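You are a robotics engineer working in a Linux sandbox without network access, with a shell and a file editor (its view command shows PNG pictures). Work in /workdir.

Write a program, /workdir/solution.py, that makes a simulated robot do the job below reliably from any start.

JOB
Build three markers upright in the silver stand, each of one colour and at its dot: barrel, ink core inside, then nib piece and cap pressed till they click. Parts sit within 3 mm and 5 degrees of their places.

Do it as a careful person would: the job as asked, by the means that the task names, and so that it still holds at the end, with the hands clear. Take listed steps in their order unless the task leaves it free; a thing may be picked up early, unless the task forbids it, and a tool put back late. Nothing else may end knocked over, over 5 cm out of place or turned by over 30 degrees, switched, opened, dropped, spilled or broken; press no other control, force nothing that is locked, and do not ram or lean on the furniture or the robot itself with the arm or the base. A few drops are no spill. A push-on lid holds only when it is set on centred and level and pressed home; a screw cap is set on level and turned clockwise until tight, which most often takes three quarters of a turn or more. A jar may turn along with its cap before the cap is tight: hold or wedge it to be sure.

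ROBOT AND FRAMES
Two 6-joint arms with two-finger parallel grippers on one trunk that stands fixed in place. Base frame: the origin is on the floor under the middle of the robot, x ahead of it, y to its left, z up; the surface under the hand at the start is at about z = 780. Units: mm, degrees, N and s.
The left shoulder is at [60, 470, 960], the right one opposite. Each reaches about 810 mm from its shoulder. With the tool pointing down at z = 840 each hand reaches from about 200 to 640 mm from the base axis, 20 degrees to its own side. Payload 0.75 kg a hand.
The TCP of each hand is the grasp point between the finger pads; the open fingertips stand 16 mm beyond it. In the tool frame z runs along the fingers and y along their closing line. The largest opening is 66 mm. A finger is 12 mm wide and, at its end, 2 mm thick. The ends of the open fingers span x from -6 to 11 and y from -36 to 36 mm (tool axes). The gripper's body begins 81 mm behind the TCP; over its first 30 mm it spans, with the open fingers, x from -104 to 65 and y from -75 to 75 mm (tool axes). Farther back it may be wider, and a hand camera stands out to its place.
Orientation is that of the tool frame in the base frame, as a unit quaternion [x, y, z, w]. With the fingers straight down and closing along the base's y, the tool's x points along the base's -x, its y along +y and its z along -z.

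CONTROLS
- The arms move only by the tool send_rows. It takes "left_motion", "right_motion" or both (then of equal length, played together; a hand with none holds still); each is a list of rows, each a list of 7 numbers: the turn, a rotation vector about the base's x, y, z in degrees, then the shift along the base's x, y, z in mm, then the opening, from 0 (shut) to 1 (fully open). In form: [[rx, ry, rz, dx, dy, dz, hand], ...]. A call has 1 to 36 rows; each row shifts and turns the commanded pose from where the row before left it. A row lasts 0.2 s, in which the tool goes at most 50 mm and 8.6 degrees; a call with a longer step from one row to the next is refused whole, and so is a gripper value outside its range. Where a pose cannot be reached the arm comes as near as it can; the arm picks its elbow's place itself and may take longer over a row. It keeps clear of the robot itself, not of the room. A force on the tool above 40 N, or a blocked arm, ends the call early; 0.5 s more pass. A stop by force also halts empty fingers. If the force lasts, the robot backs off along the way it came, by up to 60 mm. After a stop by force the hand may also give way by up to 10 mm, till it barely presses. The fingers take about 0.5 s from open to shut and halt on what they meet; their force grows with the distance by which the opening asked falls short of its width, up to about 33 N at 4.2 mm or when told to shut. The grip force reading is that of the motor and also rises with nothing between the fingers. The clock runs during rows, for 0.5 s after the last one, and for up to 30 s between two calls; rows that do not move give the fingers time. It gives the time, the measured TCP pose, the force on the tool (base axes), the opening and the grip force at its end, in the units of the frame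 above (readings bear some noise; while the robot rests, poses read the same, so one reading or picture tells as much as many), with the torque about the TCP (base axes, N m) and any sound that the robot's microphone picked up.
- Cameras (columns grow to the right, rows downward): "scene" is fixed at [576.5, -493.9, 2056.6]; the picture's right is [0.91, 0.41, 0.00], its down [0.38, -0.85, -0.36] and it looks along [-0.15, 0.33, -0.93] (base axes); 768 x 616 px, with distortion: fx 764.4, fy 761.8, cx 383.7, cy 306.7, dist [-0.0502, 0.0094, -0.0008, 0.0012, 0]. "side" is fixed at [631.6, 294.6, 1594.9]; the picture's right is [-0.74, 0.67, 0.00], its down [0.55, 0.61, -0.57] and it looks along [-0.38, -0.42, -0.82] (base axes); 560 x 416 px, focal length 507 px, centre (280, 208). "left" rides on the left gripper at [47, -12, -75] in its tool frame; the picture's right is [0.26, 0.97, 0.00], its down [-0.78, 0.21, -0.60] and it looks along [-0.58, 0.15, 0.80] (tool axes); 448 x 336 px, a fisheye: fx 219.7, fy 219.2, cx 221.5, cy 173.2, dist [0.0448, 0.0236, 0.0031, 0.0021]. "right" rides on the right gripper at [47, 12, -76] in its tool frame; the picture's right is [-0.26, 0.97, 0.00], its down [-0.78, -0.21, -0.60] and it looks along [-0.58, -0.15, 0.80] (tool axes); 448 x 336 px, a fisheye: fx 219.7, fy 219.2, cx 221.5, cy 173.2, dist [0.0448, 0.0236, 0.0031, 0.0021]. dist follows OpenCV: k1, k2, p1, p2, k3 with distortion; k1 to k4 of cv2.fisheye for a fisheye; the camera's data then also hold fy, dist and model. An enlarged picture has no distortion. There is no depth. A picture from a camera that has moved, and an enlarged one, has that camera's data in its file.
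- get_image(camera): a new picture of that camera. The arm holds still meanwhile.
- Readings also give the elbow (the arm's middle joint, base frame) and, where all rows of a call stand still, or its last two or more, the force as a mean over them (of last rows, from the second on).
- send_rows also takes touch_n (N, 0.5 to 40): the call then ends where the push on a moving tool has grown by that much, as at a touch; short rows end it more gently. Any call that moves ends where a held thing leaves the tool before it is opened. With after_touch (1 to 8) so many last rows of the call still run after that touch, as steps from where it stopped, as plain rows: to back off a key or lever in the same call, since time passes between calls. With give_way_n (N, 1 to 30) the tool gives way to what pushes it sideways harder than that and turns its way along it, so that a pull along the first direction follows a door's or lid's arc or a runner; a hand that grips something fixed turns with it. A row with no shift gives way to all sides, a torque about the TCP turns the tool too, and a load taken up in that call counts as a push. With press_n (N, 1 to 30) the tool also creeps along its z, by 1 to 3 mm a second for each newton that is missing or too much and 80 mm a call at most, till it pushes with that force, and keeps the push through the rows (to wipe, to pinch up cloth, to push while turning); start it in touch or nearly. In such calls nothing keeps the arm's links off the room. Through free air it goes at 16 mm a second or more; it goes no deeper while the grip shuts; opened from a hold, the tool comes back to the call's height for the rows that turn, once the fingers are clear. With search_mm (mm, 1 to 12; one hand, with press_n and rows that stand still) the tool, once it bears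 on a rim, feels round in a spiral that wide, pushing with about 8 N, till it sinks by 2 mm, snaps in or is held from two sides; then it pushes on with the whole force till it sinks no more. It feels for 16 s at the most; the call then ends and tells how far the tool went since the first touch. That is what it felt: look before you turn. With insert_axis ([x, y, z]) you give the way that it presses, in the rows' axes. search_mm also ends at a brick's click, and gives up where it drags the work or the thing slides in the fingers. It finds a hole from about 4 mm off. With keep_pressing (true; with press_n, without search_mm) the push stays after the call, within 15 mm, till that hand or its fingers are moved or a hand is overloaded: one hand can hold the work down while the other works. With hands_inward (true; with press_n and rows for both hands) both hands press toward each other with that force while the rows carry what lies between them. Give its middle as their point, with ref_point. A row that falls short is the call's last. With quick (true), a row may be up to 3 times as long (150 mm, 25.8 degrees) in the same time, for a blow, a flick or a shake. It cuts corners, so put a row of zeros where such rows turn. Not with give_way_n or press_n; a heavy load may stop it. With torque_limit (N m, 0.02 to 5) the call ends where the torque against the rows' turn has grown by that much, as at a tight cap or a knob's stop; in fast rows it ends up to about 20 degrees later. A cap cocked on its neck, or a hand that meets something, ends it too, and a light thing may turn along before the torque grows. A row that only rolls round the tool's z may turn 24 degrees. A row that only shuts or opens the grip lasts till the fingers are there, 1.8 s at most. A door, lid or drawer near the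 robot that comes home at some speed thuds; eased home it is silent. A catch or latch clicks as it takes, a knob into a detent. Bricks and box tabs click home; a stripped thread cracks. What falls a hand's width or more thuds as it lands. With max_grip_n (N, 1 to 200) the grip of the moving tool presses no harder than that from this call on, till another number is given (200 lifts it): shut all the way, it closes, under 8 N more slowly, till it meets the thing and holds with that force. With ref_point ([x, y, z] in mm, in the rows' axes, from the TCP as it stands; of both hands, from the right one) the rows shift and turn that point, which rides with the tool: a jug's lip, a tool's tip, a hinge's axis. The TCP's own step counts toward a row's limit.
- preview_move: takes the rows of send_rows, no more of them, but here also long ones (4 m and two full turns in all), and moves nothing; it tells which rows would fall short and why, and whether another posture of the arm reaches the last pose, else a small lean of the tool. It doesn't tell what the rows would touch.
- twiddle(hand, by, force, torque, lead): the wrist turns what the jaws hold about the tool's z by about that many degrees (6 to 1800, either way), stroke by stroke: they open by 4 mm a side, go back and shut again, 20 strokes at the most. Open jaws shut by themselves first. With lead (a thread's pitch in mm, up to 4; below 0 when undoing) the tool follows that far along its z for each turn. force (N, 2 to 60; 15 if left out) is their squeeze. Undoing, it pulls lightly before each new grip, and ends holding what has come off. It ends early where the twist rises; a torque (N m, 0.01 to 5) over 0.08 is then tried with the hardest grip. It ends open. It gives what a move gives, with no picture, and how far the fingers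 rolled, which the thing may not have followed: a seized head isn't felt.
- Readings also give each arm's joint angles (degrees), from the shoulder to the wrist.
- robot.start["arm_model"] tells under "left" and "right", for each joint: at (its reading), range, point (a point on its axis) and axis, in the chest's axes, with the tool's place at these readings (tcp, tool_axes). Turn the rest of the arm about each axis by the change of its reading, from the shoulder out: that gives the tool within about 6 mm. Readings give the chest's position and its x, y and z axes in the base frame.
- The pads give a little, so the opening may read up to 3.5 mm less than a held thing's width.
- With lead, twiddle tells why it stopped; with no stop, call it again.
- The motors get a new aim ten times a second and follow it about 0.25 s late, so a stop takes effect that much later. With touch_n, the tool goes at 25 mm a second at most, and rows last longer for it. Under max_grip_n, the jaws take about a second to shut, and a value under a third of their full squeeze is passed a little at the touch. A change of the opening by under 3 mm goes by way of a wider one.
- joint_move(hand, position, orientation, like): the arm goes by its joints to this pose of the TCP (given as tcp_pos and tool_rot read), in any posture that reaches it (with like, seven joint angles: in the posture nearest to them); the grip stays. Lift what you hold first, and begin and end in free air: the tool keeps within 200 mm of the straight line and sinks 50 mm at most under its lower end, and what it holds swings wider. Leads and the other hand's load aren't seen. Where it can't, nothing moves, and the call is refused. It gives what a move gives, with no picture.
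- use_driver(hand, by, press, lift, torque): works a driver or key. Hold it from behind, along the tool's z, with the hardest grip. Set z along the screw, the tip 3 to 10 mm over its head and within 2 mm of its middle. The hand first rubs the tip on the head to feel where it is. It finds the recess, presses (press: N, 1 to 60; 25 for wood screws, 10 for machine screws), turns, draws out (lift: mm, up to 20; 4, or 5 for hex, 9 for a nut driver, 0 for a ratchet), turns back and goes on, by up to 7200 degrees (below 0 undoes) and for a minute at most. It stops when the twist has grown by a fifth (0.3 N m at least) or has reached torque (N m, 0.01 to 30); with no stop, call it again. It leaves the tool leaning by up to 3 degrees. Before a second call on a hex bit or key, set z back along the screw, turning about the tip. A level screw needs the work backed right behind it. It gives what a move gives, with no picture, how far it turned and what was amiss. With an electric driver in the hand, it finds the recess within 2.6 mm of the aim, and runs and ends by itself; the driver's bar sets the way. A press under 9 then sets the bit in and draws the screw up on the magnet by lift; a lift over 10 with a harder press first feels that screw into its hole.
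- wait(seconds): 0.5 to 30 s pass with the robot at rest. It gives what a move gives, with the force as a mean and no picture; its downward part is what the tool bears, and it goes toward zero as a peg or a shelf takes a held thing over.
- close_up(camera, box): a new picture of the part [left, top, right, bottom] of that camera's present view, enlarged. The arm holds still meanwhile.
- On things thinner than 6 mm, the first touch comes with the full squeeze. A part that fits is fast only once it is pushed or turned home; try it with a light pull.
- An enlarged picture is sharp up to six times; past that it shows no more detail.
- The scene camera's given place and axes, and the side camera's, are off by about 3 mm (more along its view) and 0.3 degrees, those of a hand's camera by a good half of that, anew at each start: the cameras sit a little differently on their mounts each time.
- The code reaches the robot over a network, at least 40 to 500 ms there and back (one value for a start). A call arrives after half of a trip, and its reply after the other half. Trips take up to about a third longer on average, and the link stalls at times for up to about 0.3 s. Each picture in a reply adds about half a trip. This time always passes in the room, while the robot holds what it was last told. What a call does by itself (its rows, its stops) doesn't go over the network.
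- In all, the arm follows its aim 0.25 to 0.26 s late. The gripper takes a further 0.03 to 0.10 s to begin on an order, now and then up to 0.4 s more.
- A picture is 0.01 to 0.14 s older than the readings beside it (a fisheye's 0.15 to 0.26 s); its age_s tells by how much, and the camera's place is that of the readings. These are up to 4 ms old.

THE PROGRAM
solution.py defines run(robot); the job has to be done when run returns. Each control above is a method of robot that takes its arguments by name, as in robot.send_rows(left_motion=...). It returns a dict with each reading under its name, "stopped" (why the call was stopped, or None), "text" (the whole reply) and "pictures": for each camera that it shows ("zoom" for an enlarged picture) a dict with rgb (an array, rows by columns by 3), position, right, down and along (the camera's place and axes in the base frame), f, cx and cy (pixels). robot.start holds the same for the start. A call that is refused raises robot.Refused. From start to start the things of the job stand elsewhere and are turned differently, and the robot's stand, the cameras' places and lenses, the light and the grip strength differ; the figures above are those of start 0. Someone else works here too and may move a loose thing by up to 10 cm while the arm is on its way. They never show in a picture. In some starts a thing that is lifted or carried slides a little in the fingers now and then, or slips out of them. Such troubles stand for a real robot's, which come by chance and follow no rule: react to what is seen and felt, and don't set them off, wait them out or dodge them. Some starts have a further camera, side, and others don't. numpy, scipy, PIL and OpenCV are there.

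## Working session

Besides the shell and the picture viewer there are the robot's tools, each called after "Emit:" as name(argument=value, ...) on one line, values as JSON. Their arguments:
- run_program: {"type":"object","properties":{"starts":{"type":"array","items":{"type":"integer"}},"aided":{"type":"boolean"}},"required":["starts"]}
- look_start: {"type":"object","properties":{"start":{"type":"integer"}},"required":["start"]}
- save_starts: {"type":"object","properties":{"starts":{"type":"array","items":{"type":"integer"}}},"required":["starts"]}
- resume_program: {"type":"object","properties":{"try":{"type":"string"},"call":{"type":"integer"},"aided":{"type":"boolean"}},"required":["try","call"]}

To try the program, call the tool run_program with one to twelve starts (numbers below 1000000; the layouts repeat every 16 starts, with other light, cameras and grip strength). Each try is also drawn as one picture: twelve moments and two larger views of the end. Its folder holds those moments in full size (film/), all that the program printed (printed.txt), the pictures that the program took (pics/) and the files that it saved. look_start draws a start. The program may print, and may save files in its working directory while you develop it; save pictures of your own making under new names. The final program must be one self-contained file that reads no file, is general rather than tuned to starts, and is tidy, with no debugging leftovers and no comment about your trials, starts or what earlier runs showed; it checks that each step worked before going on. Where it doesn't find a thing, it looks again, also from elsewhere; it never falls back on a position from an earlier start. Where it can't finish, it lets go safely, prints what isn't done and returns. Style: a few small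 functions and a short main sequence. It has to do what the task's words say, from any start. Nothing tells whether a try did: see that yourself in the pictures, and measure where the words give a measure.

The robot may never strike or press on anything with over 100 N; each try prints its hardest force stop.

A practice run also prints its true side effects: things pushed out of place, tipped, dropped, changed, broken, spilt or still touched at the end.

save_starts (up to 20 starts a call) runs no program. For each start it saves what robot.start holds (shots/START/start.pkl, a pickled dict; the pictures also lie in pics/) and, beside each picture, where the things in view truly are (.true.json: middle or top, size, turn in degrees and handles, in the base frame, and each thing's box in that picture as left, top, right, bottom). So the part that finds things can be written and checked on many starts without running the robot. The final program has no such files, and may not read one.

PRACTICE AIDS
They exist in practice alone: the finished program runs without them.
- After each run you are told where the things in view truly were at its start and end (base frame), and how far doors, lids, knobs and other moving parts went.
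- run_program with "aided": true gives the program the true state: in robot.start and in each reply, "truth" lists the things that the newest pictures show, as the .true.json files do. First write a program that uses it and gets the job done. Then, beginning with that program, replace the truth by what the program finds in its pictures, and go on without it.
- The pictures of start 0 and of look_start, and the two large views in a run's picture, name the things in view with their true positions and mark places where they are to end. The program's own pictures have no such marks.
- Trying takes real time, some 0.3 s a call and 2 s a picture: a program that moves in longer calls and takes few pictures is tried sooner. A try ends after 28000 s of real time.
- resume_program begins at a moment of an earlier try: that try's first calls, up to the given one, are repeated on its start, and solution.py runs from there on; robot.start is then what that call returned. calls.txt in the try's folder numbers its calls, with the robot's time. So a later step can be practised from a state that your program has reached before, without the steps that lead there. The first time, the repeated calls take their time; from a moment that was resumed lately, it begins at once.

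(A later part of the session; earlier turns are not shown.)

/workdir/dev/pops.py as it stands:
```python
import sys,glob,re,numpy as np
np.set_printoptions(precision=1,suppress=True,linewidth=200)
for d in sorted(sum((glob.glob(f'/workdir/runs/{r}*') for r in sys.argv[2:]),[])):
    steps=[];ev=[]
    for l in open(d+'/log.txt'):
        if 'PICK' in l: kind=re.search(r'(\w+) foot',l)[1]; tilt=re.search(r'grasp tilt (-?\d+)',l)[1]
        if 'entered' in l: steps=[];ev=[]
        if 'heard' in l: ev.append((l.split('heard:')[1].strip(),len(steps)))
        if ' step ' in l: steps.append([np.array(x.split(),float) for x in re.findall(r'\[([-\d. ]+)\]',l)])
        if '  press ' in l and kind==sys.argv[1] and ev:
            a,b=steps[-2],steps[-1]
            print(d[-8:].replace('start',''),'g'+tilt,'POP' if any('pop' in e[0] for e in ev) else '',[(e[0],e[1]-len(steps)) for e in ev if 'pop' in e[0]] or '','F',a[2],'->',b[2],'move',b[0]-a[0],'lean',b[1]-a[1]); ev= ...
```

```bash
cd /workdir && cat src/e_plan.py src/f_survey.py; cat dev/log.py; cat build.sh
```

```text
# ---------------------------------------------------------------- planning

Look = namedtuple('Look', 'cost pose sight')
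Hold = namedtuple('Hold', 'cost p R opening')
Plan = namedtuple('Plan', 'cost arm part grasp direct')
# For each kind: the width that is gripped and how near to its foot the fingertips come; the height in the marker
# at which it meets what guides it, and how well it is lined up there; how far it goes in at first, and in all.
Step = namedtuple('Step', 'width grip mouth tolerance entry depth')
STEPS = {'barrel': Step(13, 70, HOLE_DEPTH, .55, 6, 27), 'core': Step(8, 62, 100, .9, 7, 58),
         'nib': Step(9.7, 16.5, 100, .9, 5, 10), 'cap': Step(14, 15, 117, .9, 5, 13)}
CLICKING = ('nib', 'cap')
PLAY = 14  # how much wider than a part the fingers open


def bearing(arm, point):
    return heading(point - shoulder(arm.side))


def strain(arm, p, R, stretch=38):
    """How awkward a pose is for the arm; endless where it is out of range."""
    true = inverse(arm.side, p, R)
    q = true - arm.errors[:6]
    if true[2] < stretch or (q < JOINT_RANGE[0]).any() or (q > JOINT_RANGE[1]).any():
        return np.inf
    return (max(0, 68 - q[2]) / 10) ** 2 + (max(0, 42 - q[4]) / 16) ** 2 + (q[3] / 90) ** 2 + (q[5] / 120) ** 2


def crowding(p, R, gap, blocks):
    """How near the hand comes to the blocks; endless where it would touch one."""
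    points = gripper(gap)
    margins = .3 + .07 * (FINGERTIP_Z - points[:, 2:])
    room = (distances(p + points @ R.T, blocks) - margins).min(0)
    return np.inf if room.min() < 0 else ((np.maximum(7 - room, 0) / 3) ** 2).sum()


def looks(arm, point, headings, slopes, ceiling, distance=170):
    """Poses above the ceiling from which the hand's camera sees the point, at these headings and slopes."""
    for yaw, slope, off in product(headings, slopes, (5,) if arm.held else (20, 35, 50, 62)):
        sight, R = tool(yaw, slope)[:, 2], tool(yaw, slope - off)
        p = point - distance * sight - R @ arm.camera.in_tool[0]
        p += sight * max(0, ceiling - arm.lowest(p, R)) / sight[2]
        if (cost := strain(arm, p, R) + ((off - 30) / 25) ** 2) < np.inf:
            yield Look(cost, (p, R), sight)


def hidden(look, point, blocks):
    """A cost for blocks that are in, or near, the line of sight."""
    return max(0, 10 - distances(point - np.outer(np.arange(20, 160, 4), look.sight), blocks).min()) / 2


def best_hold(arm, held, part, blocks, ceiling):
    """The easiest pose and opening of the hand for having a part, lying in it as held, at the place of part."""
    in_hand = np.vstack([across(held.axis, np.array([0, 1., 0])), held.axis])
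    in_room = np.vstack([across(part.axis), part.axis]).T
    turns = [in_room @ rot('z', degrees) @ in_hand for degrees in range(0, 360, 10 if part.upright else 180)]
    poses = [(part.foot - R @ held.foot, R) for R in turns]
    step, lift, best = STEPS[part.kind], max(ceiling - part.foot[2], 50) * UP, Hold(np.inf, None, None, None)
    costs = [(strain(arm, p, R) + strain(arm, p + step.depth * UP, R, 0)) / 2 for p, R in poses]
    for i in np.argsort(costs):
        p, R = poses[i]
        if costs[i] < best.cost and max(strain(arm, p + share * lift, R, 0) for share in (.3, .6, 1)) < np.inf:
            for extra, opening in ((0, step.width + PLAY), (6, step.width + PLAY / 2)):
                if costs[i] + extra < best.cost:
                    hold = Hold(costs[i] + extra + crowding(p, R, opening, blocks), p, R, opening)
                    best = min(best, hold, key=lambda hold: hold.cost)
    return best


def goal_of(bench, part):
    """The part where the hand is to let go of it."""
    step, hole = STEPS[part.kind], bench.holes[part.colour]
    return part.placed(hole + (step.mouth - step.depth - HOLE_DEPTH) * UP, UP)


def grasps(part, grips):
    """Ways in which the part may lie in the hand, each with a cost; the fingertips come down to one of the grips."""
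    for grip, tilt, depth in product(grips, np.arange(-105, 106, 7.5), (8,) if part.upright else (8, 10.5, 13)):
        axis = tool(0, tilt)[2]
        height = grip + max(0, (depth - FINGERTIP_Z) * axis[2]) + 6 * abs(axis[0])
        cost = (tilt / 60) ** 2 + (max(0, abs(tilt) - 55) / 20) ** 2 + 4 * (tilt < 0) + depth - 8
        yield cost, part.placed([PAD[0], 0, depth] - height * axis, axis)


def plan_transfer(bench, part, direct=True):
    """The best arm and grasp for taking the part to its marker or, if not direct, just for moving it."""
    best = Plan(np.inf, None, part, None, direct)
    legs = [(part, bench.blocks(but=part))] + direct * [(goal_of(bench, part), bench.blocks(bench.markers[part.colour]))]
    grips = [STEPS[part.kind].grip] if direct or part.upright else np.linspace(-3, part.length - 16, 5)
    for (cost, grasp), arm in product(sorted(grasps(part, grips), key=lambda g: g[0]), bench.arms):
        for where, blocks in legs:
            if cost < best.cost:
                cost += best_hold(arm, grasp, where, blocks, bench.ceiling()).cost
        if cost < best.cost:
            best = Plan(cost, arm, part, grasp, direct)
    return best


def plan_next(bench, parts):
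    """The plan for the easiest of the parts; one that can't go straight to its marker is moved to a better place."""
    for direct, limit in ((True, 35), (False, np.inf)):
        plan = min((plan_transfer(bench, part, direct) for part in parts), key=lambda plan: plan.cost)
        if plan.cost < limit:
            return plan
    raise Trouble(f'the {parts[0]} is out of reach')


def free_place(bench, arm):
    """A place on the board for the held part, standing or lying, from which it is easy to take, and the hold."""
    part, blocks, options = arm.held, bench.blocks(), []
    spots = [bench.point(x, y, BOARD_Z) for x in (-88, -55, -15) for y in range(-210, 211, 15)]
    rooms = distances(np.array(spots), blocks[2:]).min(1)
    costs = np.maximum(45 - rooms, 0) + np.abs(np.linalg.norm(spots - shoulder(arm.side), axis=1) - 500) / 10
    for spot in np.array(spots)[np.argsort(costs)[:4]]:
        for axis in [UP] + [rot('z', yaw)[0] for yaw in range(0, 360, 45)]:
            place = part.placed(spot if axis is UP else spot + part.radius * UP - part.length / 2 * axis, axis)
            hold = best_hold(arm, part, place, blocks, bench.ceiling())
            if hold.cost < 35 and distances(place.at(np.arange(0, part.length, 5)), blocks[2:]).min() > 12:
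                options.append((hold.cost + min(plan_transfer(bench, place).cost, 60), place, hold))
    if not options:
        raise Trouble(f'there is no place to set the {part} down')
    return min(options, key=lambda option: option[0])[1:]


# ------------------------------------------------------------------ survey

# The heights on each kind at which a patch of its colour has its middle: when it stands, and when it lies.
PATCHES = {'barrel': ((40, 90), (25, 86)), 'core': ((56,), (39,)), 'nib': ((14,), (12,)), 'cap': ((26,), (17.5,))}
NIB_SLOPE = .13  # a lying nib piece rests on its collar and on the end of its neck
X, Y = np.eye(3)[:2]


def scene_mosaic(bench, ahead, aside):
    """Close-ups of the scene camera, joined into one picture of the table about the stand."""
    scene, size = bench.scene, np.array([2 * aside, ahead + 200])
    mosaic = View(dict(rgb=np.zeros((*2 * size[::-1], 3), np.uint8), position=scene.place, right=-bench.axes[:, 1],
                       down=-bench.axes[:, 0], along=-UP, f=2 * (scene.place[2] - BOARD_Z), cx=0, cy=0))
    mosaic.lens[:2, 2] = -mosaic.project(bench.point(ahead, aside, BOARD_Z))
    points = mosaic.on_plane(np.dstack(np.meshgrid(*map(np.arange, 2 * size))), BOARD_Z)
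    for strip in np.array_split(points, 2):
        for tile in np.array_split(strip, 3, axis=1):
            corners = scene.project(tile[[0, 0, -1, -1], [0, -1, 0, -1]])
            box = np.clip([corners.min(0) - 3, corners.max(0) + 3], 0, scene.rgb.shape[1::-1])
            if np.ptp(box, axis=0).min() > 30:
                view = bench.picture('scene', box.ravel())
                pixels = view.project(points)
                shown = view.shows(pixels)
                mosaic.rgb[shown] = view.sample(view.rgb, pixels)[shown]
    return mosaic


def look_at(bench, points, margin, headings=None, slopes=(40, 50)):
    """A close-up of the points by the hand that gets it most easily, or None."""
    middle, blocks = points.mean(0), bench.blocks()
    blocks = [block for block in blocks if distances(middle[None], [block]) > 8]
    options = [(look.cost + hidden(look, middle, blocks) + np.linalg.norm(middle - shoulder(arm.side)) / 100, arm, look)
               for arm in bench.arms
               for look in looks(arm, middle, headings or bearing(arm, middle) + np.arange(-40, 41, 20), slopes,
                                 bench.ceiling())]
    if not options:
        return None
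    _, arm, look = min(options, key=lambda option: option[0])
    bench.clear_way(arm)
    arm.travel(*look.pose, bench.ceiling())
    return arm.zoom(points, margin)


def two_looks(bench, points, margin, slopes=(40, 50), first=None):
    """A close-up of the points and then, if it is asked for, one from another side."""
    if first := first or look_at(bench, points, margin, None, slopes):
        yield first
        headings = heading(points.mean(0) - first.place) + np.r_[-120:-39:20, 40:121:20]
        if second := look_at(bench, points, margin, list(headings), slopes):
            yield second


def overviews(bench):
    """Pictures to search in: the scene camera's, then the hands' from several places, then a wider one."""
    bench.park()
    yield scene_mosaic(bench, 170, 400)
    for y, x in product((270, 90, -90, -270), (-70, 70)):
        if view := look_at(bench, bench.point(x, y, BOARD_Z)[None], 130, slopes=(10, 25)):
            yield view
    bench.park()
    yield scene_mosaic(bench, 400, 600)


def patches(bench, view):
    """The pixels and the colour of each patch of a part's size: first those near the board, side by side."""
    found = []
    for colour in COLOURS:
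        tinted = np.uint8(likeness(view, colour)[..., TINTED] > .5)
        count, labels, stats, middles = cv2.connectedComponentsWithStats(
            cv2.morphologyEx(tinted, cv2.MORPH_CLOSE, np.ones((5, 5))))
        for i in range(1, count):
            place = view.on_plane(middles[i], BOARD_Z)
            area = stats[i, cv2.CC_STAT_AREA] / view.scale(place) ** 2
            if 14 < area < 2000:
                order = max(60, distances(place[None], bench.fixtures()[1:2])[0, 0]), place[1] > 0, -area
                found.append((order, (np.argwhere(labels == i)[:, ::-1], colour)))
    return [patch for _, patch in sorted(found, key=lambda entry: entry[0])]


def known(bench, view, pixels, colour):
    """Whether a patch is the colour's dot or belongs to a part that has been found."""
    dot = bench.holes[colour] + bench.axes @ (SPOTS[0] - SPOTS[3])
    lines = [part.at(np.arange(0, part.length, 2)) for part in bench.parts() if part.colour == colour]
    points = np.vstack([dot, *lines])
    return np.linalg.norm(view.project(points) - pixels.mean(0), axis=1).min() < 8 * view.scale(dot)


def guesses(bench, view, pixels, colour):
    """Parts that could show as this patch: standing, lying, or leaning on the board's edge."""
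    flat = view.on_plane(pixels, BOARD_Z)
    along = np.linalg.svd(flat - flat.mean(0), full_matrices=False)[2][0]
    surfaces = np.array(bench.fixtures()[:3])
    for kind in bench.due[colour]:
        part, (standing, lying) = Part(kind, colour, UP), PATCHES[kind]
        ways = [along, -along] + (kind == 'nib') * [np.cross(UP, along), np.cross(along, UP)]
        rests = [(height, height, UP) for height in standing] + [
            (height, part.radius, unit(way - (kind == 'nib') * NIB_SLOPE * UP)) for height in lying for way in ways]
        for level, (height, rise, axis) in product(surfaces[:, -1], rests):
            middle = view.on_plane(pixels.mean(0), level + rise)
            edges = distances(middle[None] * [1, 1, 0], surfaces)[0]
            if surfaces[edges < -10, -1].max() <= level <= surfaces[edges < 10, -1].max():
                yield part.placed(middle - height * axis, axis)
        for height, way in product(lying, ways):
            middle = view.on_plane(pixels.mean(0), TABLE_Z + part.radius + 3)
            foot, top = distances(part.placed(middle - height * way, way).ends() * [1, 1, 0], surfaces[1:2])[:, 0]
            if min(foot, top) < 4 < max(foot, top):
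                axis = unit(way + np.sign(foot - top) * (BOARD_Z - TABLE_Z) / part.length * UP)
                yield part.placed(middle - height * axis, axis)


def settle(bench, view, part):
    """Refines the pose of a part at rest."""
    twists = across(part.axis) * ([[.5], [.5]] if part.upright else [[5], [8]])
    return refine([view], part, freedom(2 * np.eye(3), twists), part.length / 2, bench.floor(part))


def find_opening(bench, cap):
    """The lying cap with its foot at its open end; its closed end is evenly shaded and less dark."""
    ways = sorted([cap, cap.placed(cap.at(cap.length), -cap.axis)],
                  key=lambda way: -distances(way.at([-5]), bench.blocks()[1:]).min())
    for way, other in (ways, ways[::-1]):
        if view := look_at(bench, way.ends(), 8, [*heading(way.axis) + np.arange(-45, 46, 15)], (45, 55)):
            _, seen = settle(bench, view, slide([view], [way], grid(1, 6 * X, 6 * Y), 0)[1])
            end, side = (view.sample(view.rgb.max(2), view.project(points))
                         for points in (seen.foot + grid(.5, *3.3 * across(seen.axis)), seen.at(np.arange(14, 30))))
            dark, bright = np.percentile(end, [8, 92])
            return way if bright > 1.4 * dark or dark < .24 * np.median(side) else other
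    return cap


def identify(bench, overview, pixels, colour):
    """Finds out with a hand's camera which part a patch is and just how it rests."""
    ranked = sorted((slide([overview], [guess], grid(1, 8 * X, 8 * Y), bench.floor(guess))
                     for guess in guesses(bench, overview, pixels, colour)), key=lambda fit: -fit[0])[:12]
    if not ranked or ranked[0][0] < .2:
        return None
    for view in two_looks(bench, np.vstack([guess.ends() for _, guess in ranked[:3]]), 22):
        fits = []
        for prior, guess in ranked:
            score, guess = slide([view], [guess], grid(1, 6 * X, 6 * Y), bench.floor(guess))
            if score > .15:
                fits.append((prior, *settle(bench, view, guess)))
        _, score, part = max(fits, key=lambda fit: fit[0] + 3 * fit[1], default=(0, 0, None))
        if score < .2:
            return None
        if score > (.5 if part.kind == 'nib' else .63):
            return find_opening(bench, part) if part.kind == 'cap' and not part.upright else part
    return None


def survey(bench, wanted):
    """Searches till the wanted parts, given by kind and colour, are found or there is nowhere left to look."""
    for view in overviews(bench):
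        for pixels, colour in patches(bench, view):
            missing = any(key not in bench.loose for key in wanted if key[1] == colour)
            if missing and not known(bench, view, pixels, colour):
                if part := identify(bench, view, pixels, colour):
                    bench.loose[part.kind, colour] = part
        if all(key in bench.loose for key in wanted):
            return


# ---- development logger (not part of the final program)
import pickle,os,time,copy,sys
np.set_printoptions(precision=2, suppress=True, linewidth=200)
_T0=time.time(); _S=dict(calls=0,pics=0,n=0,t=0,rows=0)
def log(*a):
    with open('log.txt','a') as f: print(f"[{_S['calls']+_S['pics']} t{_S['t']:.0f} r{time.time()-_T0:.0f}]",*a,file=f)
def save(name,*o): pickle.dump([{**x.__dict__,"cache":{}} if isinstance(x,View) else x for x in o],open(name+'.pkl','wb'))
def loadview(path):
    o=pickle.load(open(path,'rb')); v=View.__new__(View); v.__dict__.update(o[0]); v.cache={}; return v,*o[1:]
def savepic(name,rgb): cv2.imwrite(name+'.png',rgb[...,::-1])
def ps(p): return None if p is None else f'{p.colour} {p.kind} foot {p.foot} '+(f'lean {np.degrees(p.axis[:2])}' if p.upright else f'mid {p.at(p.length/2)} axis {p.axis}')
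def overlay(v,parts,scale=1.5,floor=0):
    im=cv2.resize(v.rgb,None,fx=scale,fy=scale,interpolation=cv2.INTER_CUBIC)[...,::-1].copy()
    for p in parts:
        P,N,E,S=find_edges(v,p,.5,floor)
        for u,e,s in zip(v.project(P),E,S):
            cv2.circle(im,tuple(np.int32((u+.5)*scale*16-8)),14,(0,255,0) if s>.2 and abs(e)<1 else (0,255,255) if s>.2 else (255,0,255),-1,cv2.LINE_AA,4)
    for b in v.blinds: cv2.polylines(im,[np.int32(cv2.convexHull(np.float32(v.project(b)*scale)))],True,(255,255,0))
    return im
def pack(x):
    if isinstance(x,View): return {'__':'View',**{k:pack(v) for k,v in x.__dict__.items() if k!='cache'},'cache':{}}
    if isinstance(x,Part): return {'__':'Part',**x.__dict__}
    if isinstance(x,dict): return {k:pack(v) for k,v in x.items()}
    if isinstance(x,(list,tuple)): return (list if isinstance(x,list) else tuple)(pack(v) for v in x)
    return x
def unpack(x):
    if isinstance(x,dict) and '__' in x:
        c=globals()[x['__']]; o=c.__new__(c); o.__dict__.update({'blinds':[],'parts':[]} if c is View else {'copies':(0,)}); o.__dict__.update({k:unpack(v) for k,v in x.items() if k!='__'}); return o
    if isinstance(x,dict): return {k:unpack(v) for k,v in x.items()}
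    if isinstance(x,(list,tuple)): return type(x)(unpack(v) for v in x)
    return x
def keep(name,*o): pickle.dump(pack(o),open(name+'.pkl','wb'))
def fetch(path): return unpack(pickle.load(open(path,'rb')))
def bench_state(b): return dict({k:v for k,v in b.__dict__.items() if k not in('robot','arms')},arms=[{k:(v if k!='sightings' else []) for k,v in a.__dict__.items() if k!='robot'} for a in b.arms])
def bench_from(robot,st):
    b=Bench.__new__(Bench); b.__dict__.update(st); b.robot=robot; b.arms=[]
    for d in st['arms']:
        a=Arm.__new__(Arm); a.__dict__.update(d); a.robot=robot; a.__dict__.setdefault('bias',np.zeros(6)); a.__dict__.setdefault('corners',None); a.__dict__.setdefault('drift',0); a.__dict__.setdefault('clicks',0); b.arms.append(a)
    return b
def tag():
    _S['n']+=1; return '%03d'%_S['n']
class Spy:
    def __init__(s,robot): s._r=robot; s.start=robot.start; s.Refused=robot.Refused
    def __getattr__(s,name):
        f=getattr(s._r,name)
        def call(**k):
            try: r=f(**k)
            except s.Refused as e: log('REFUSED',name,str(e)[:300]); raise
            pic=name in('get_image','close_up'); _S['pics' if pic else 'calls']+=1; _S['t']=r.get('t',_S['t'])
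            if r.get('truth'): _S['truth']={t['name']:t for t in r['truth']}
            if not pic:
                _S['reply']=r
                extra=[l for l in r['text'].split('\n') if l and not l.startswith(('left_','right_','chest','t:')) and 'joints allow' not in l]
                if r['stopped'] or extra: log('   !',name,r['stopped'] or '',*[e[:200] for e in extra])
            return r
        return call
def true_of(p):
    n={'dot':'dot','hole':'hole','barrel':'marker barrel','marker':'marker barrel','core':'ink core','nib':'nib piece','cap':'marker cap'}[p.kind]; t=_S.get('truth',{}).get(p.colour+' '+n)
    return f"TRUE {t['centre']} tilt {t.get('tilt')}" if t else ''
def wrap(name,after=None,before=None,owner=None):
    space=owner.__dict__ if owner else globals()
    if name not in space: return
    f=space[name]
    def g(*a,**k):
        c=before(*a,**k) if before else None
        try: r=f(*a,**k)
        except Trouble as e:
            log('TROUBLE in',name,':',e); raise
        if after: after(r,c,*a,**k)
        return r
    setattr(owner,name,g) if owner else space.__setitem__(name,g)
_FITS=[]
def _refine(r,c,views,start,fr,pivot,floor): _FITS.append((r,[copy.copy(v) for v in views],start,fr,pivot,floor))
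wrap('refine',_refine)
def show_fits(label,fits):
    t=tag(); keep(f'f{t}_{label}',fits); views=fits[0][1]
    for (s,p),vs,start,fr,pv,sc in fits: log('   fit',t,label,f'{s:.2f}',ps(p),'moved',p.foot-start.foot,true_of(p))
    ims={}
    for (s,p),vs,start,fr,pv,sc in fits:
        for v in vs:
            o=overlay(v,[p],floor=sc); base=overlay(v,[]); k=id(v.rgb); ims[k]=o if k not in ims else np.where((o!=base).any(2)[...,None],o,ims[k])
    ims=list(ims.values())
    cv2.imwrite(f'o{t}_{label}.jpg',np.hstack(ims))
def _identify(r,c,bench,ov,pixels,colour):
    fits=sorted(_FITS[c:],key=lambda f:-f[0][0]); log('identify',colour,ov.on_plane(pixels.mean(0),800)[:2],len(pixels),'->',ps(r),'| others',[(f[0][1].kind,f[0][1].upright,round(float(f[0][0]),2)) for f in fits[:5]])
    if fits:
        show_fits('id',[f for f in fits if f[0][1] is r][:1] or fits[:1]); keep('id%03d'%_S['n'],fits[0][1][0],pixels,colour)
wrap('identify',_identify,lambda *a:len(_FITS))
def _mosaic(r,c,bench,*a): t=tag(); keep('mos'+t,r,bench_state(bench)); cv2.imwrite(f'mos{t}.jpg',r.rgb[...,::-1]); log('mosaic',t)
wrap('scene_mosaic',_mosaic)
wrap('find_stand',lambda r,c,b:log('stand',b.origin,heading(b.axes[:,0]),b.holes))
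wrap('calibrate',lambda r,c,b,a:log('cal',a.side,a.errors,[round(float(np.std(a.mount(v,a.errors).project(P)-u)),2) for v,P,u in a.sightings],'tips',(a.pixels(a.place_of(CORNERS),a.q)-a.corners).ravel()))
wrap('survey',lambda r,c,b,w:(log('survey done, missing',[k for k in w if k not in b.loose]),keep('state%03d'%(_S['calls']+_S['pics']),bench_state(b))))
def ast(a): return f'{a.side} p {a.pose()[0]} q {a.q} aim-q {a.aim-a.q} gap {a.gap} push {a.push}'
def ncalls(*a,**k): return _S['calls']
wrap('line_up',lambda r,c,a,pt,goal,R,tol:log('   line_up',_S['calls']-c,'calls; off',a.place_of(pt)-goal,'q',a.q),ncalls)
wrap('lower',lambda r,c,a,pt,h,*x:log('   lower',_S['calls']-c,'calls; left %.1f'%r,'at',a.place_of(pt),'push',a.push),ncalls)
wrap('press',lambda r,c,a,line,R:log('   press',_S['calls']-c,'calls; clicked',a.clicks,'off',a.load().foot-line,'push',a.push),ncalls)
def _bp(bench,plan):
    keep('state%03d'%(_S['calls']+_S['pics']),bench_state(bench))
    log('PICK',plan.arm.side,'cost %.1f'%plan.cost,'' if plan.direct else 'MOVE ONLY',ps(plan.part),'grasp tilt %.0f'%np.degrees(np.arctan2(-plan.grasp.axis[0],-plan.grasp.axis[2])),true_of(plan.part))
wrap('pick',lambda r,c,b,p:log('   picked',ast(p.arm)),_bp)
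def _settle(r,c,bench,view,part):
    if sys._getframe(2).f_code.co_name=='find_opening':
        show_fits('end',_FITS[-1:]); d=r[1].foot+grid(.5,*3.3*across(r[1].axis)); log('   end shades',np.percentile(view.sample(view.rgb.max(2),view.project(d)),[8,50,92]),np.median(view.sample(view.rgb.max(2),view.project(r[1].at(np.arange(14,30))))))
    if sys._getframe(2).f_code.co_name=='pick': show_fits('pick',_FITS[-1:])
wrap('settle',_settle)
def _bi(bench,arm): keep('state%03d'%(_S['calls']+_S['pics']),bench_state(bench)); return arm.held
wrap('insert',lambda r,c,b,a:log('DONE',c.colour,c.kind,true_of(c)),_bi)
wrap('post_watcher',lambda r,c,b,a,pt,but:log('   watcher',b.other(a).pose()[0],'sight',unit(pt-b.other(a).place_of(b.other(a).camera.in_tool[0])),'own',unit(pt-a.place_of(a.camera.in_tool[0])),'holder q',a.q))
def _st(f):
    def g(own,side,target,w):
        try: return f(own,side,target,w)
        except Trouble as e: log('TROUBLE',e); show_fits('badtarget',[_FITS[-1]]); raise
        finally: _S['tf']=_FITS[-1]; _S['dz']=w.drift; _S['own']=_FITS[-3][0][1].ends()[1]-target.ends()[1]
    return g
see_target=_st(see_target)
def _sl(r,c,views,arm,target,reach):
    show_fits('m%d'%reach,[_S['tf'],_FITS[-1]] if reach==1 else _FITS[-1:]); p,R=arm.pose(); l=r[1]
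    log(*(('   own sees',_S['own'],'watcher shift',_S['dz']) if reach==1 else ('   check',)),'score %.2f'%r[0],'in-hand change',(l.foot-arm.load().foot)@R,'twist',np.degrees(np.cross(arm.load().axis,l.axis))@R)
wrap('see_load',_sl)
def _slide(r,c,views,guesses,shifts,floor): _S['slide']=(r,views,guesses[0],None,0,floor)
wrap('slide',_slide)
def _confirm(f):
    def g(*a):
        try: f(*a)
        finally: show_fits('ok',[_S['slide']])
    return g
confirm=_confirm(confirm)
wrap('confirm'); wrap('put_down',lambda r,c,b,a:log('put down')); wrap('release',lambda r,c,b,a:None)
def _play(r,c,a,*x,**k):
    f=sys._getframe(2); names=[f.f_code.co_name,f.f_back.f_code.co_name]
    if 'press' in names or 'seat' in names or 'seat'==f.f_back.f_back.f_code.co_name: log('      step',a.load().foot,'lean',np.degrees(a.load().axis[:2]),'force',np.array(_S['reply'][a.side+'_wrist_force']),'aim-q',a.aim-a.q)
wrap('play',_play,owner=Arm)
wrap('seat',lambda r,c,a,m:log('   seated',r,'off',a.load().foot-m,'push',a.push)); wrap('enter',lambda r,c,*a:log('   entered',r))
_run=globals().get('run')
def run(robot):
    try: _run(Spy(robot))
    finally: log('end'); print(_S['calls'],_S['pics'],round(_S['t']),round(time.time()-_T0))
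def resume(robot,path):
    robot=Spy(robot); b=bench_from(robot,fetch(path)[0])
    for a in b.arms: a.read(robot.start)
    return b
#!/bin/bash
# usage: build.sh [dev files...]
cd /workdir; cat src/[a-z]_*.py "$@" > solution.py; python3 -m py_compile solution.py
```

```bash
cd /workdir && ./build.sh dev/log.py && cp -r src old/src_041 && nproc && ls runs | tail -8
```

```text
2
039_start110
039_start120
040_start208
040_start209
040_start210
040_start212
040_start213
040_start223
```

Emit:
run_program(starts=[214,215,217,218,221,225,226,228], aided=true)

```text
start 214: the program ran to its end; ended at 858 s after 350 calls; force stops 0; side effects: none; picture: runs/041_start214/film.png
truly, at the start (base frame, mm): red marker barrel middle [455.0, 120.0, 841.0], turned -90.0 degrees; red ink core middle [455.0, -272.0, 830.0], turned -90.0 degrees; purple marker barrel middle [455.0, 172.0, 841.0], turned -90.0 degrees; purple ink core middle [455.0, -168.0, 830.0], turned -90.0 degrees; blue marker barrel middle [455.0, 68.0, 841.0], turned -90.0 degrees; blue ink core middle [455.0, -220.0, 830.0], turned -90.0 degrees; red nib piece middle [325.0, 191.0, 809.0], turned -70.0 degrees; red marker cap middle [285.0, -95.0, 798.0], turned -159.0 degrees; purple nib piece middle [341.0, 90.0, 809.0], turned -56.0 degrees; purple marker cap middle [360.0, -198.0, 808.0], turned 143.0 degrees; blue nib piece middle [279.0, 156.0, 798.0], turned 20.0 degrees; blue marker cap middle [335.0, -256.0, 808.0], turned -36.0 degrees; marker stand middle [415.0, -50.0, 808.0], turned -90.0 degrees; marker parts board middle [400.0, -50.0, 796.0], turned -90.0 degrees; light green marker middle [626.0, -146.0, 790.0], turned 157.0 degrees; white card panel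 middle [598.0, -345.0, 780.0]
truly, at the end (base frame, mm): red marker barrel middle [423.0, 5.0, 847.0], turned -86.0 degrees; red ink core middle [422.0, 6.0, 848.0], turned -104.0 degrees; purple marker barrel middle [423.0, -50.0, 847.0], turned -90.0 degrees; purple ink core middle [423.0, -50.0, 848.0], turned -79.0 degrees; blue marker barrel middle [423.0, -105.0, 847.0], turned -59.0 degrees; blue ink core middle [422.0, -105.0, 848.0], turned -74.0 degrees; red nib piece middle [423.0, 5.0, 907.0], turned -17.0 degrees; red marker cap middle [423.0, 5.0, 919.0], turned -159.0 degrees; purple nib piece middle [423.0, -50.0, 907.0], turned -85.0 degrees; purple marker cap middle [423.0, -50.0, 919.0], turned 117.0 degrees; blue nib piece middle [423.0, -105.0, 907.0], turned 24.0 degrees; blue marker cap middle [423.0, -105.0, 919.0], turned 5.0 degrees; stamp cleaner spray middle [580.0, 525.0, 830.0], turned -90.0 degrees; dotted embossing plate middle [575.0, -625.0, 783.0], turned -88.0 degrees
truly, parts that move: spray button slides from 0 (shut) to 6 (open) mm: -0 at the start, -0 to -0 on the way, -0 at the end
242 108 858 1518

start 215: the program ran to its end; ended at 807 s after 344 calls; force stops 0; side effects: none; picture: runs/041_start215/film.png
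truly, at the start (base frame, mm): red marker barrel middle [455.0, 220.0, 841.0], turned -90.0 degrees; red ink core middle [455.0, -172.0, 830.0], turned -90.0 degrees; purple marker barrel middle [455.0, 272.0, 841.0], turned -90.0 degrees; purple ink core middle [455.0, -68.0, 830.0], turned -90.0 degrees; blue marker barrel middle [455.0, 168.0, 841.0], turned -90.0 degrees; blue ink core middle [455.0, -120.0, 830.0], turned -90.0 degrees; red nib piece middle [279.0, 254.0, 798.0], turned 50.0 degrees; red marker cap middle [338.0, -64.0, 808.0], turned 7.0 degrees; purple nib piece middle [337.0, 87.0, 809.0], turned -116.0 degrees; purple marker cap middle [275.0, -89.0, 798.0], turned 52.0 degrees; blue nib piece middle [367.0, 199.0, 809.0], turned 61.0 degrees; blue marker cap middle [274.0, -231.0, 798.0], turned -159.0 degrees; marker stand middle [415.0, 50.0, 808.0], turned -90.0 degrees; marker parts board middle [400.0, 50.0, 796.0], turned -90.0 degrees; light green marker middle [626.0, -46.0, 790.0], turned 157.0 degrees; dark green fine tip cap middle [609.0, 272.0, 787.0], turned 54.0 degrees
truly, at the end (base frame, mm): red marker barrel middle [423.0, 105.0, 847.0], turned -106.0 degrees; red ink core middle [423.0, 105.0, 848.0], turned -1.0 degrees; purple marker barrel middle [423.0, 49.0, 847.0], turned -117.0 degrees; purple ink core middle [423.0, 50.0, 848.0], turned -53.0 degrees; blue marker barrel middle [423.0, -5.0, 847.0], turned -107.0 degrees; blue ink core middle [422.0, -5.0, 848.0], turned -69.0 degrees; red nib piece middle [423.0, 105.0, 907.0], turned 51.0 degrees; red marker cap middle [423.0, 105.0, 919.0], turned 17.0 degrees; purple nib piece middle [423.0, 49.0, 907.0], turned -116.0 degrees; purple marker cap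 middle [423.0, 49.0, 919.0], turned 71.0 degrees; blue nib piece middle [423.0, -5.0, 907.0], turned 101.0 degrees; blue marker cap middle [423.0, -5.0, 919.0], turned -90.0 degrees; spray button middle [580.0, 625.0, 892.0], slid to -0.0 (shut 0.0, open 6.0); stamp cleaner spray middle [580.0, 625.0, 830.0], turned -90.0 degrees; dotted embossing plate middle [575.0, -525.0, 783.0], turned -88.0 degrees; stamp scrubber middle [575.0, 490.0, 786.0], turned -88.0 degrees
truly, parts that move: spray button slides from 0 (shut) to 6 (open) mm: -0 at the start, -0 to -0 on the way, -0 at the end
237 107 807 1439

start 217: the program ran to its end; ended at 908 s after 353 calls; force stops 0; side effects: none; picture: runs/041_start217/film.png
truly, at the start (base frame, mm): red marker barrel middle [405.0, 170.0, 841.0], turned -90.0 degrees; red ink core middle [405.0, -222.0, 830.0], turned -90.0 degrees; purple marker barrel middle [405.0, 222.0, 841.0], turned -90.0 degrees; purple ink core middle [405.0, -118.0, 830.0], turned -90.0 degrees; blue marker barrel middle [405.0, 118.0, 841.0], turned -90.0 degrees; blue ink core middle [405.0, -170.0, 830.0], turned -90.0 degrees; red nib piece middle [329.0, 235.0, 809.0], turned -21.0 degrees; red marker cap middle [275.0, -117.0, 808.0], turned -132.0 degrees; purple nib piece middle [327.0, 141.0, 809.0], turned -22.0 degrees; purple marker cap middle [341.0, -140.0, 808.0], turned -57.0 degrees; blue nib piece middle [347.0, 179.0, 809.0], turned 144.0 degrees; blue marker cap middle [242.0, -266.0, 798.0], turned 104.0 degrees; marker stand middle [365.0, 0.0, 808.0], turned -90.0 degrees; marker parts board middle [350.0, 0.0, 796.0], turned -90.0 degrees; light green marker middle [576.0, -96.0, 790.0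], turned 157.0 degrees; dark green fine tip cap middle [559.0, 222.0, 787.0], turned 54.0 degrees
truly, at the end (base frame, mm): red marker barrel middle [373.0, 55.0, 847.0], turned -100.0 degrees; red ink core middle [374.0, 55.0, 848.0], turned -111.0 degrees; purple marker barrel middle [373.0, 0.0, 847.0], turned -110.0 degrees; purple ink core middle [373.0, 0.0, 848.0], turned -75.0 degrees; blue marker barrel middle [373.0, -55.0, 847.0], turned -121.0 degrees; blue ink core middle [373.0, -55.0, 848.0], turned -80.0 degrees; red nib piece middle [373.0, 55.0, 907.0], turned -70.0 degrees; red marker cap middle [373.0, 55.0, 919.0], turned -115.0 degrees; purple nib piece middle [373.0, 0.0, 907.0], turned 8.0 degrees; purple marker cap middle [373.0, 0.0, 919.0], turned -78.0 degrees; blue nib piece middle [373.0, -55.0, 907.0], turned 76.0 degrees; blue marker cap middle [373.0, -55.0, 919.0], turned 144.0 degrees; spray button middle [530.0, 575.0, 892.0], slid to -0.0 (shut 0.0, open 6.0); stamp cleaner spray middle [530.0, 575.0, 830.0], turned -90.0 degrees; dotted embossing plate middle [525.0, -575.0, 783.0], turned -88.0 degrees; gift box lid middle [525.0, 740.0, 816.0], turned -84.0 degrees
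truly, parts that move: spray button slides from 0 (shut) to 6 (open) mm: -0 at the start, -0 to -0 on the way, -0 at the end
243 110 908 1581

start 218: the program ran to its end; ended at 972 s after 349 calls; force stops 0; side effects: none; picture: runs/041_start218/film.png
truly, at the start (base frame, mm): red marker barrel middle [405.0, 120.0, 841.0], turned -90.0 degrees; red ink core middle [405.0, -272.0, 830.0], turned -90.0 degrees; purple marker barrel middle [405.0, 172.0, 841.0], turned -90.0 degrees; purple ink core middle [405.0, -168.0, 830.0], turned -90.0 degrees; blue marker barrel middle [405.0, 68.0, 841.0], turned -90.0 degrees; blue ink core middle [405.0, -220.0, 830.0], turned -90.0 degrees; red nib piece middle [251.0, 144.0, 809.0], turned 28.0 degrees; red marker cap middle [240.0, -174.0, 798.0], turned 5.0 degrees; purple nib piece middle [348.0, 69.0, 809.0], turned -144.0 degrees; purple marker cap middle [304.0, -192.0, 808.0], turned 165.0 degrees; blue nib piece middle [218.0, 123.0, 798.0], turned 170.0 degrees; blue marker cap middle [333.0, -315.0, 798.0], turned 167.0 degrees; marker stand middle [365.0, -50.0, 808.0], turned -90.0 degrees; marker parts board middle [350.0, -50.0, 796.0], turned -90.0 degrees; dark green fine tip cap middle [559.0, 172.0, 787.0], turned 54.0 degrees; dark green marker middle [621.0, 128.0, 787.0], turned -126.0 degrees
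truly, at the end (base frame, mm): red marker barrel middle [373.0, 5.0, 847.0], turned -87.0 degrees; red ink core middle [373.0, 6.0, 848.0], turned -38.0 degrees; purple marker barrel middle [373.0, -50.0, 847.0], turned -127.0 degrees; purple ink core middle [373.0, -51.0, 848.0], turned -77.0 degrees; blue marker barrel middle [373.0, -105.0, 847.0], turned -129.0 degrees; blue ink core middle [373.0, -105.0, 848.0], turned -67.0 degrees; red nib piece middle [373.0, 5.0, 907.0], turned -21.0 degrees; red marker cap middle [373.0, 5.0, 919.0], turned 65.0 degrees; purple nib piece middle [373.0, -50.0, 907.0], turned 171.0 degrees; purple marker cap middle [373.0, -50.0, 919.0], turned 123.0 degrees; blue nib piece middle [373.0, -105.0, 907.0], turned 130.0 degrees; blue marker cap middle [373.0, -105.0, 919.0], turned 150.0 degrees; spray button middle [530.0, 525.0, 892.0], slid to -0.0 (shut 0.0, open 6.0); stamp cleaner spray middle [530.0, 525.0, 830.0], turned -90.0 degrees; dotted embossing plate middle [525.0, -625.0, 783.0], turned -88.0 degrees; green card strip middle [540.0, -460.0, 780.0]
truly, parts that move: spray button slides from 0 (shut) to 6 (open) mm: -0 at the start, -0 to -0 on the way, -0 at the end
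243 106 972 1669

start 221: the program ran to its end; ended at 857 s after 373 calls; force stops 0; side effects: none; picture: runs/041_start221/film.png
truly, at the start (base frame, mm): red marker barrel middle [455.0, 20.0, 841.0], turned -90.0 degrees; red ink core middle [455.0, -372.0, 830.0], turned -90.0 degrees; purple marker barrel middle [455.0, 72.0, 841.0], turned -90.0 degrees; purple ink core middle [455.0, -268.0, 830.0], turned -90.0 degrees; blue marker barrel middle [455.0, -32.0, 841.0], turned -90.0 degrees; blue ink core middle [455.0, -320.0, 830.0], turned -90.0 degrees; red nib piece middle [271.0, 67.0, 798.0], turned -156.0 degrees; red marker cap middle [320.0, -171.0, 808.0], turned -123.0 degrees; purple nib piece middle [311.0, -116.0, 809.0], turned -140.0 degrees; purple marker cap middle [330.0, -322.0, 808.0], turned -113.0 degrees; blue nib piece middle [280.0, 37.0, 798.0], turned 72.0 degrees; blue marker cap middle [268.0, -384.0, 798.0], turned 32.0 degrees; marker stand middle [415.0, -150.0, 808.0], turned -90.0 degrees; marker parts board middle [400.0, -150.0, 796.0], turned -90.0 degrees; dark green fine tip cap middle [609.0, 72.0, 787.0], turned 54.0 degrees; light green marker middle [626.0, -246.0, 790.0], turned 157.0 degrees
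truly, at the end (base frame, mm): red marker barrel middle [423.0, -95.0, 847.0], turned -122.0 degrees; red ink core middle [423.0, -95.0, 848.0], turned -58.0 degrees; purple marker barrel middle [423.0, -150.0, 847.0], turned -139.0 degrees; purple ink core middle [423.0, -150.0, 848.0], turned -79.0 degrees; blue marker barrel middle [423.0, -205.0, 847.0], turned -108.0 degrees; blue ink core middle [423.0, -204.0, 848.0], turned -87.0 degrees; red nib piece middle [423.0, -95.0, 907.0], turned -177.0 degrees; red marker cap middle [423.0, -95.0, 919.0], turned -123.0 degrees; purple nib piece middle [423.0, -150.0, 907.0], turned -150.0 degrees; purple marker cap middle [423.0, -150.0, 919.0], turned -103.0 degrees; blue nib piece middle [423.0, -205.0, 907.0], turned 43.0 degrees; blue marker cap middle [423.0, -205.0, 919.0], turned 42.0 degrees; stamp cleaner spray middle [580.0, 425.0, 830.0], turned -90.0 degrees; green card strip middle [590.0, -560.0, 780.0]; dotted embossing plate middle [575.0, -725.0, 783.0], turned -88.0 degrees
truly, parts that move: spray button slides from 0 (shut) to 6 (open) mm: -0 at the start, -0 to -0 on the way, -0 at the end
264 109 858 1517

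start 225: the program ran to its end; ended at 828 s after 348 calls; force stops 0; side effects: none; picture: runs/041_start225/film.png
truly, at the start (base frame, mm): red marker barrel middle [505.0, 20.0, 841.0], turned -90.0 degrees; red ink core middle [505.0, -372.0, 830.0], turned -90.0 degrees; purple marker barrel middle [505.0, 72.0, 841.0], turned -90.0 degrees; purple ink core middle [505.0, -268.0, 830.0], turned -90.0 degrees; blue marker barrel middle [505.0, -32.0, 841.0], turned -90.0 degrees; blue ink core middle [505.0, -320.0, 830.0], turned -90.0 degrees; red nib piece middle [364.0, 36.0, 809.0], turned 110.0 degrees; red marker cap middle [338.0, -257.0, 798.0], turned -112.0 degrees; purple nib piece middle [339.0, -21.0, 798.0], turned 135.0 degrees; purple marker cap middle [343.0, -290.0, 798.0], turned -20.0 degrees; blue nib piece middle [405.0, 20.0, 812.0], turned -90.0 degrees; blue marker cap middle [444.0, -394.0, 808.0], turned -3.0 degrees; marker stand middle [465.0, -150.0, 808.0], turned -90.0 degrees; marker parts board middle [450.0, -150.0, 796.0], turned -90.0 degrees; light green marker middle [676.0, -246.0, 790.0], turned 157.0 degrees; white card panel middle [648.0, -445.0, 780.0]
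truly, at the end (base frame, mm): red marker barrel middle [473.0, -95.0, 847.0], turned -131.0 degrees; red ink core middle [472.0, -96.0, 848.0], turned -60.0 degrees; purple marker barrel middle [473.0, -150.0, 847.0], turned -151.0 degrees; purple ink core middle [472.0, -150.0, 848.0], turned -74.0 degrees; blue marker barrel middle [473.0, -205.0, 847.0], turned -132.0 degrees; blue ink core middle [473.0, -205.0, 848.0], turned -79.0 degrees; red nib piece middle [473.0, -95.0, 907.0], turned 92.0 degrees; red marker cap middle [473.0, -95.0, 919.0], turned -51.0 degrees; purple nib piece middle [473.0, -150.0, 907.0], turned 115.0 degrees; purple marker cap middle [473.0, -150.0, 919.0], turned -30.0 degrees; blue nib piece middle [473.0, -205.0, 907.0], turned -110.0 degrees; blue marker cap middle [473.0, -205.0, 919.0], turned 18.0 degrees; gift box lid middle [625.0, 590.0, 816.0], turned -84.0 degrees; spray button middle [630.0, 425.0, 892.0], slid to -0.0 (shut 0.0, open 6.0); gift box middle [625.0, 590.0, 800.0], turned -84.0 degrees
truly, parts that move: spray button slides from 0 (shut) to 6 (open) mm: -0 at the start, -0 to -0 on the way, -0 at the end
237 111 828 1465

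start 226: the program ran to its end; ended at 926 s after 354 calls; force stops 0; side effects: none; picture: runs/041_start226/film.png
truly, at the start (base frame, mm): red marker barrel middle [455.0, 70.0, 841.0], turned -90.0 degrees; red ink core middle [455.0, -322.0, 830.0], turned -90.0 degrees; purple marker barrel middle [455.0, 122.0, 841.0], turned -90.0 degrees; purple ink core middle [455.0, -218.0, 830.0], turned -90.0 degrees; blue marker barrel middle [455.0, 18.0, 841.0], turned -90.0 degrees; blue ink core middle [455.0, -270.0, 830.0], turned -90.0 degrees; red nib piece middle [317.0, 96.0, 809.0], turned 65.0 degrees; red marker cap middle [325.0, -214.0, 808.0], turned -105.0 degrees; purple nib piece middle [293.0, 39.0, 798.0], turned 17.0 degrees; purple marker cap middle [358.0, -287.0, 808.0], turned -170.0 degrees; blue nib piece middle [355.0, 70.0, 812.0], turned -90.0 degrees; blue marker cap middle [319.0, -414.0, 798.0], turned 36.0 degrees; marker stand middle [415.0, -100.0, 808.0], turned -90.0 degrees; marker parts board middle [400.0, -100.0, 796.0], turned -90.0 degrees; white card panel middle [598.0, -395.0, 780.0]; light green marker middle [626.0, -196.0, 790.0], turned 157.0 degrees
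truly, at the end (base frame, mm): red marker barrel middle [423.0, -45.0, 847.0], turned -120.0 degrees; red ink core middle [422.0, -45.0, 848.0], turned -72.0 degrees; purple marker barrel middle [423.0, -100.0, 847.0], turned -143.0 degrees; purple ink core middle [423.0, -100.0, 848.0], turned -75.0 degrees; blue marker barrel middle [423.0, -155.0, 847.0], turned -61.0 degrees; blue ink core middle [423.0, -155.0, 848.0], turned -78.0 degrees; red nib piece middle [423.0, -45.0, 907.0], turned 45.0 degrees; red marker cap middle [423.0, -45.0, 919.0], turned -155.0 degrees; purple nib piece middle [423.0, -100.0, 907.0], turned 46.0 degrees; purple marker cap middle [423.0, -100.0, 919.0], turned 154.0 degrees; blue nib piece middle [423.0, -155.0, 907.0], turned -110.0 degrees; blue marker cap middle [423.0, -155.0, 919.0], turned 66.0 degrees; stamp cleaner spray middle [580.0, 475.0, 830.0], turned -90.0 degrees; dotted embossing plate middle [575.0, -675.0, 783.0], turned -88.0 degrees; green card strip middle [590.0, -510.0, 780.0]
truly, parts that move: spray button slides from 0 (shut) to 6 (open) mm: -0 at the start, -0 to -0 on the way, -0 at the end
242 112 925 1655

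start 228: the program ran to its end; ended at 922 s after 389 calls; force stops 0; side effects: none; picture: runs/041_start228/film.png
truly, at the start (base frame, mm): red marker barrel middle [505.0, 120.0, 841.0], turned -90.0 degrees; red ink core middle [505.0, -272.0, 830.0], turned -90.0 degrees; purple marker barrel middle [505.0, 172.0, 841.0], turned -90.0 degrees; purple ink core middle [505.0, -168.0, 830.0], turned -90.0 degrees; blue marker barrel middle [505.0, 68.0, 841.0], turned -90.0 degrees; blue ink core middle [505.0, -220.0, 830.0], turned -90.0 degrees; red nib piece middle [364.0, 195.0, 809.0], turned -16.0 degrees; red marker cap middle [388.0, -114.0, 808.0], turned 32.0 degrees; purple nib piece middle [356.0, -8.0, 809.0], turned -166.0 degrees; purple marker cap middle [428.0, -193.0, 808.0], turned -51.0 degrees; blue nib piece middle [434.0, 112.0, 809.0], turned -122.0 degrees; blue marker cap middle [404.0, -330.0, 798.0], turned -131.0 degrees; marker stand middle [465.0, -50.0, 808.0], turned -90.0 degrees; marker parts board middle [450.0, -50.0, 796.0], turned -90.0 degrees; dark green fine tip cap middle [659.0, 172.0, 787.0], turned 54.0 degrees; dark green marker middle [721.0, 128.0, 787.0], turned -126.0 degrees
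truly, at the end (base frame, mm): red marker barrel middle [473.0, 5.0, 847.0], turned -121.0 degrees; red ink core middle [472.0, 5.0, 848.0], turned -114.0 degrees; purple marker barrel middle [473.0, -50.0, 847.0], turned -129.0 degrees; purple ink core middle [473.0, -51.0, 848.0], turned -103.0 degrees; blue marker barrel middle [473.0, -105.0, 847.0], turned -24.0 degrees; blue ink core middle [474.0, -105.0, 848.0], turned -79.0 degrees; red nib piece middle [473.0, 5.0, 907.0], turned -120.0 degrees; red marker cap middle [473.0, 5.0, 919.0], turned 40.0 degrees; purple nib piece middle [473.0, -50.0, 907.0], turned 167.0 degrees; purple marker cap middle [473.0, -50.0, 919.0], turned -82.0 degrees; blue nib piece middle [473.0, -105.0, 907.0], turned -89.0 degrees; blue marker cap middle [473.0, -105.0, 919.0], turned -163.0 degrees; spray button middle [630.0, 525.0, 892.0], slid to -0.0 (shut 0.0, open 6.0); stamp cleaner spray middle [630.0, 525.0, 830.0], turned -90.0 degrees; gift box lid middle [625.0, 690.0, 816.0], turned -84.0 degrees
truly, parts that move: spray button slides from 0 (shut) to 6 (open) mm: -0 at the start, -0 to -0 on the way, -0 at the end
269 120 922 1693
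```

```bash
cd /workdir; python3 dev/brief.py 041 | grep -E '==|NO|TROUBLE|UNSEAT|pop|None'; python3 dev/pops.py cap 041 | tail -40; grep -l pop runs/041*/log.txt; cat runs/041*/printed.txt
```

```text
== 041_start214
== 041_start215
== 041_start217
== 041_start218
== 041_start221
 69 t168 R c0.3 blue barrel g23 s.91 u1 l2.2 l1.9 l1.6 gap12.0 | m.97/2/2 u6 l6.8 NO m.90/1/1 u8 l1.0 k.94 in ok.99/4.
== 041_start225
 ids barrel.98 cap1.0 cap.99 cap.88 core1.0 core1.0 core1.0 nib.85 None barrel.97 barrel.97 nib.8 nib.81 , missing []
== 041_start226
 ids core1.0 core1.0 core1.0 cap1.0 cap1.0 barrel.98 barrel.97 barrel.96 nib.8 nib.76 nib.73 None cap1.0 , missing []
 120 t326 L c3.7 purple barrel g45 s.99 u1 l2.1 l0.8 gap11.7 | m.99/1/4 u4 l7.9 NO m.98/1/0 u2 l3.4 k.98 in ok.99/5.
== 041_start228
 98 t234 L c2.5 purple barrel g45 s.98 u1 l-0.2 gap11.8 | m.96/1/3 u2 l6.0 NO m.83/2/1 u2 l9.0 NO m.95/2/2 u1 l6.5 NO m.97/2/1 u2 l0.4 k.96 in ok.95/4.
 147 t345 L c5.1 blue barrel g60 s.96 u1 l-0.8 gap11.8 | m.98/2/3 u4 l7.9 NO m.98/2/1 u2 l3.1 k.98 in ok.99/4.
214 g7   F [-1.6 -0.8  9.5] -> [-2.2 -1.5  6. ] move [-0.4 -0.9  0.2] lean [0.1 0.2]
214 g15   F [-2.1 -2.5  8. ] -> [-2.2 -3.9  6.1] move [-0.4 -0.1  0. ] lean [0.1 0.1]
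214 g23   F [-0.9  1.  11.9] -> [ 1.1 -0.8  8.7] move [-0.1 -0.1  0.1] lean [0. 0.]
215 g23   F [ 0.2 -0.1 11. ] -> [-2.2  2.1  6.6] move [ 0.1 -0.1  0.1] lean [-0.  0.]
215 g23   F [ 2.2 -1.4 12.9] -> [ 1.4 -0.3  6.7] move [0.3 0.  0.1] lean [0.1 0.2]
215 g23   F [-3.4 -3.2  8.5] -> [-3.7 -5.7  5.9] move [ 0.4 -0.2  0.1] lean [0.  0.2]
217 g23   F [ 1.  -1.8 11.4] -> [-3.4  5.   2.8] move [0.8 0.8 0.1] lean [ 0.1 -0.1]
217 g15   F [-0.8 -1.   9.1] -> [-0.3  0.2  6.4] move [-1.   0.6  0.1] lean [0.2 0. ]
217 g7   F [-0.5  0.  10.2] -> [0.6 0.6 9.7] move [0.1 0.  0. ] lean [-0.  0.]
218 g0   F [1.6 2.6 8.8] -> [-1.7 -2.6  5.1] move [-0.2 -0.6 -0. ] lean [0.1 0.1]
218 g7   F [-2.9 -3.6  7.2] -> [-0.4  0.8  8.8] move [ 0.1 -0.   0. ] lean [ 0. -0.]
218 g15   F [ 2.6  4.8 14.7] -> [0.6 0.3 6.5] move [-0.  -0.1  0.2] lean [0. 0.]
221 g0   F [-4.4 -4.1  8.9] -> [ 1.4  0.8 11.4] move [0.5 0.4 0. ] lean [-0.1 -0.1]
221 g7   F [ 3.7  4.7 18.1] -> [2.8 2.7 9. ] move [ 0.1 -0.2  0.2] lean [-0.1  0.1]
221 g0   F [ 2.8  1.7 16.6] -> [-0.9  0.   9.2] move [-0.6 -0.1  0.2] lean [0.2 0. ]
225 g0   F [ 1.2  0.6 15.1] -> [-1.7 -1.6  6.8] move [0.1 0.  0.3] lean [-0. -0.]
225 g7   F [ 0.1  0.8 12.9] -> [-4.5 -3.   3.9] move [-0.8 -0.7  0.2] lean [0.2 0.2]
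225 g15   F [ 1.6  1.4 14.2] -> [-1.7 -1.1  5.4] move [ 0.2 -0.2  0.3] lean [-0.1  0.1]
226 g0   F [ 0.9  1.2 13.6] -> [-2.8 -1.9  7. ] move [0.2 0.1 0.4] lean [-0.1  0. ]
226 g7   F [-3.5 -4.5  8.5] -> [-3.9 -3.4  6. ] move [-0. -0.  0.] lean [0. 0.]
226 g15   F [-3.9 -4.   7.5] -> [-2.1 -1.9  7. ] move [0.1 0.1 0.1] lean [0.1 0. ]
228 g15   F [-3.3 -2.6 13.2] -> [1.7 1.4 7.9] move [0.6 0.5 0.2] lean [-0.1 -0.1]
228 g23   F [-2.3 -1.4  8.2] -> [-6.  -5.1  5.9] move [ 0.1  0.1 -0. ] lean [0.1 0.1]
228 g38   F [-2.1  2.9  4.2] -> [-0.9  1.5  6.9] move [ 0.1  1.6 -1.2] lean [ 0.2 -0.3]
242 108 858 1518
237 107 807 1439
243 110 908 1581
243 106 972 1669
264 109 858 1517
237 111 828 1465
242 112 925 1655
269 120 922 1693
```

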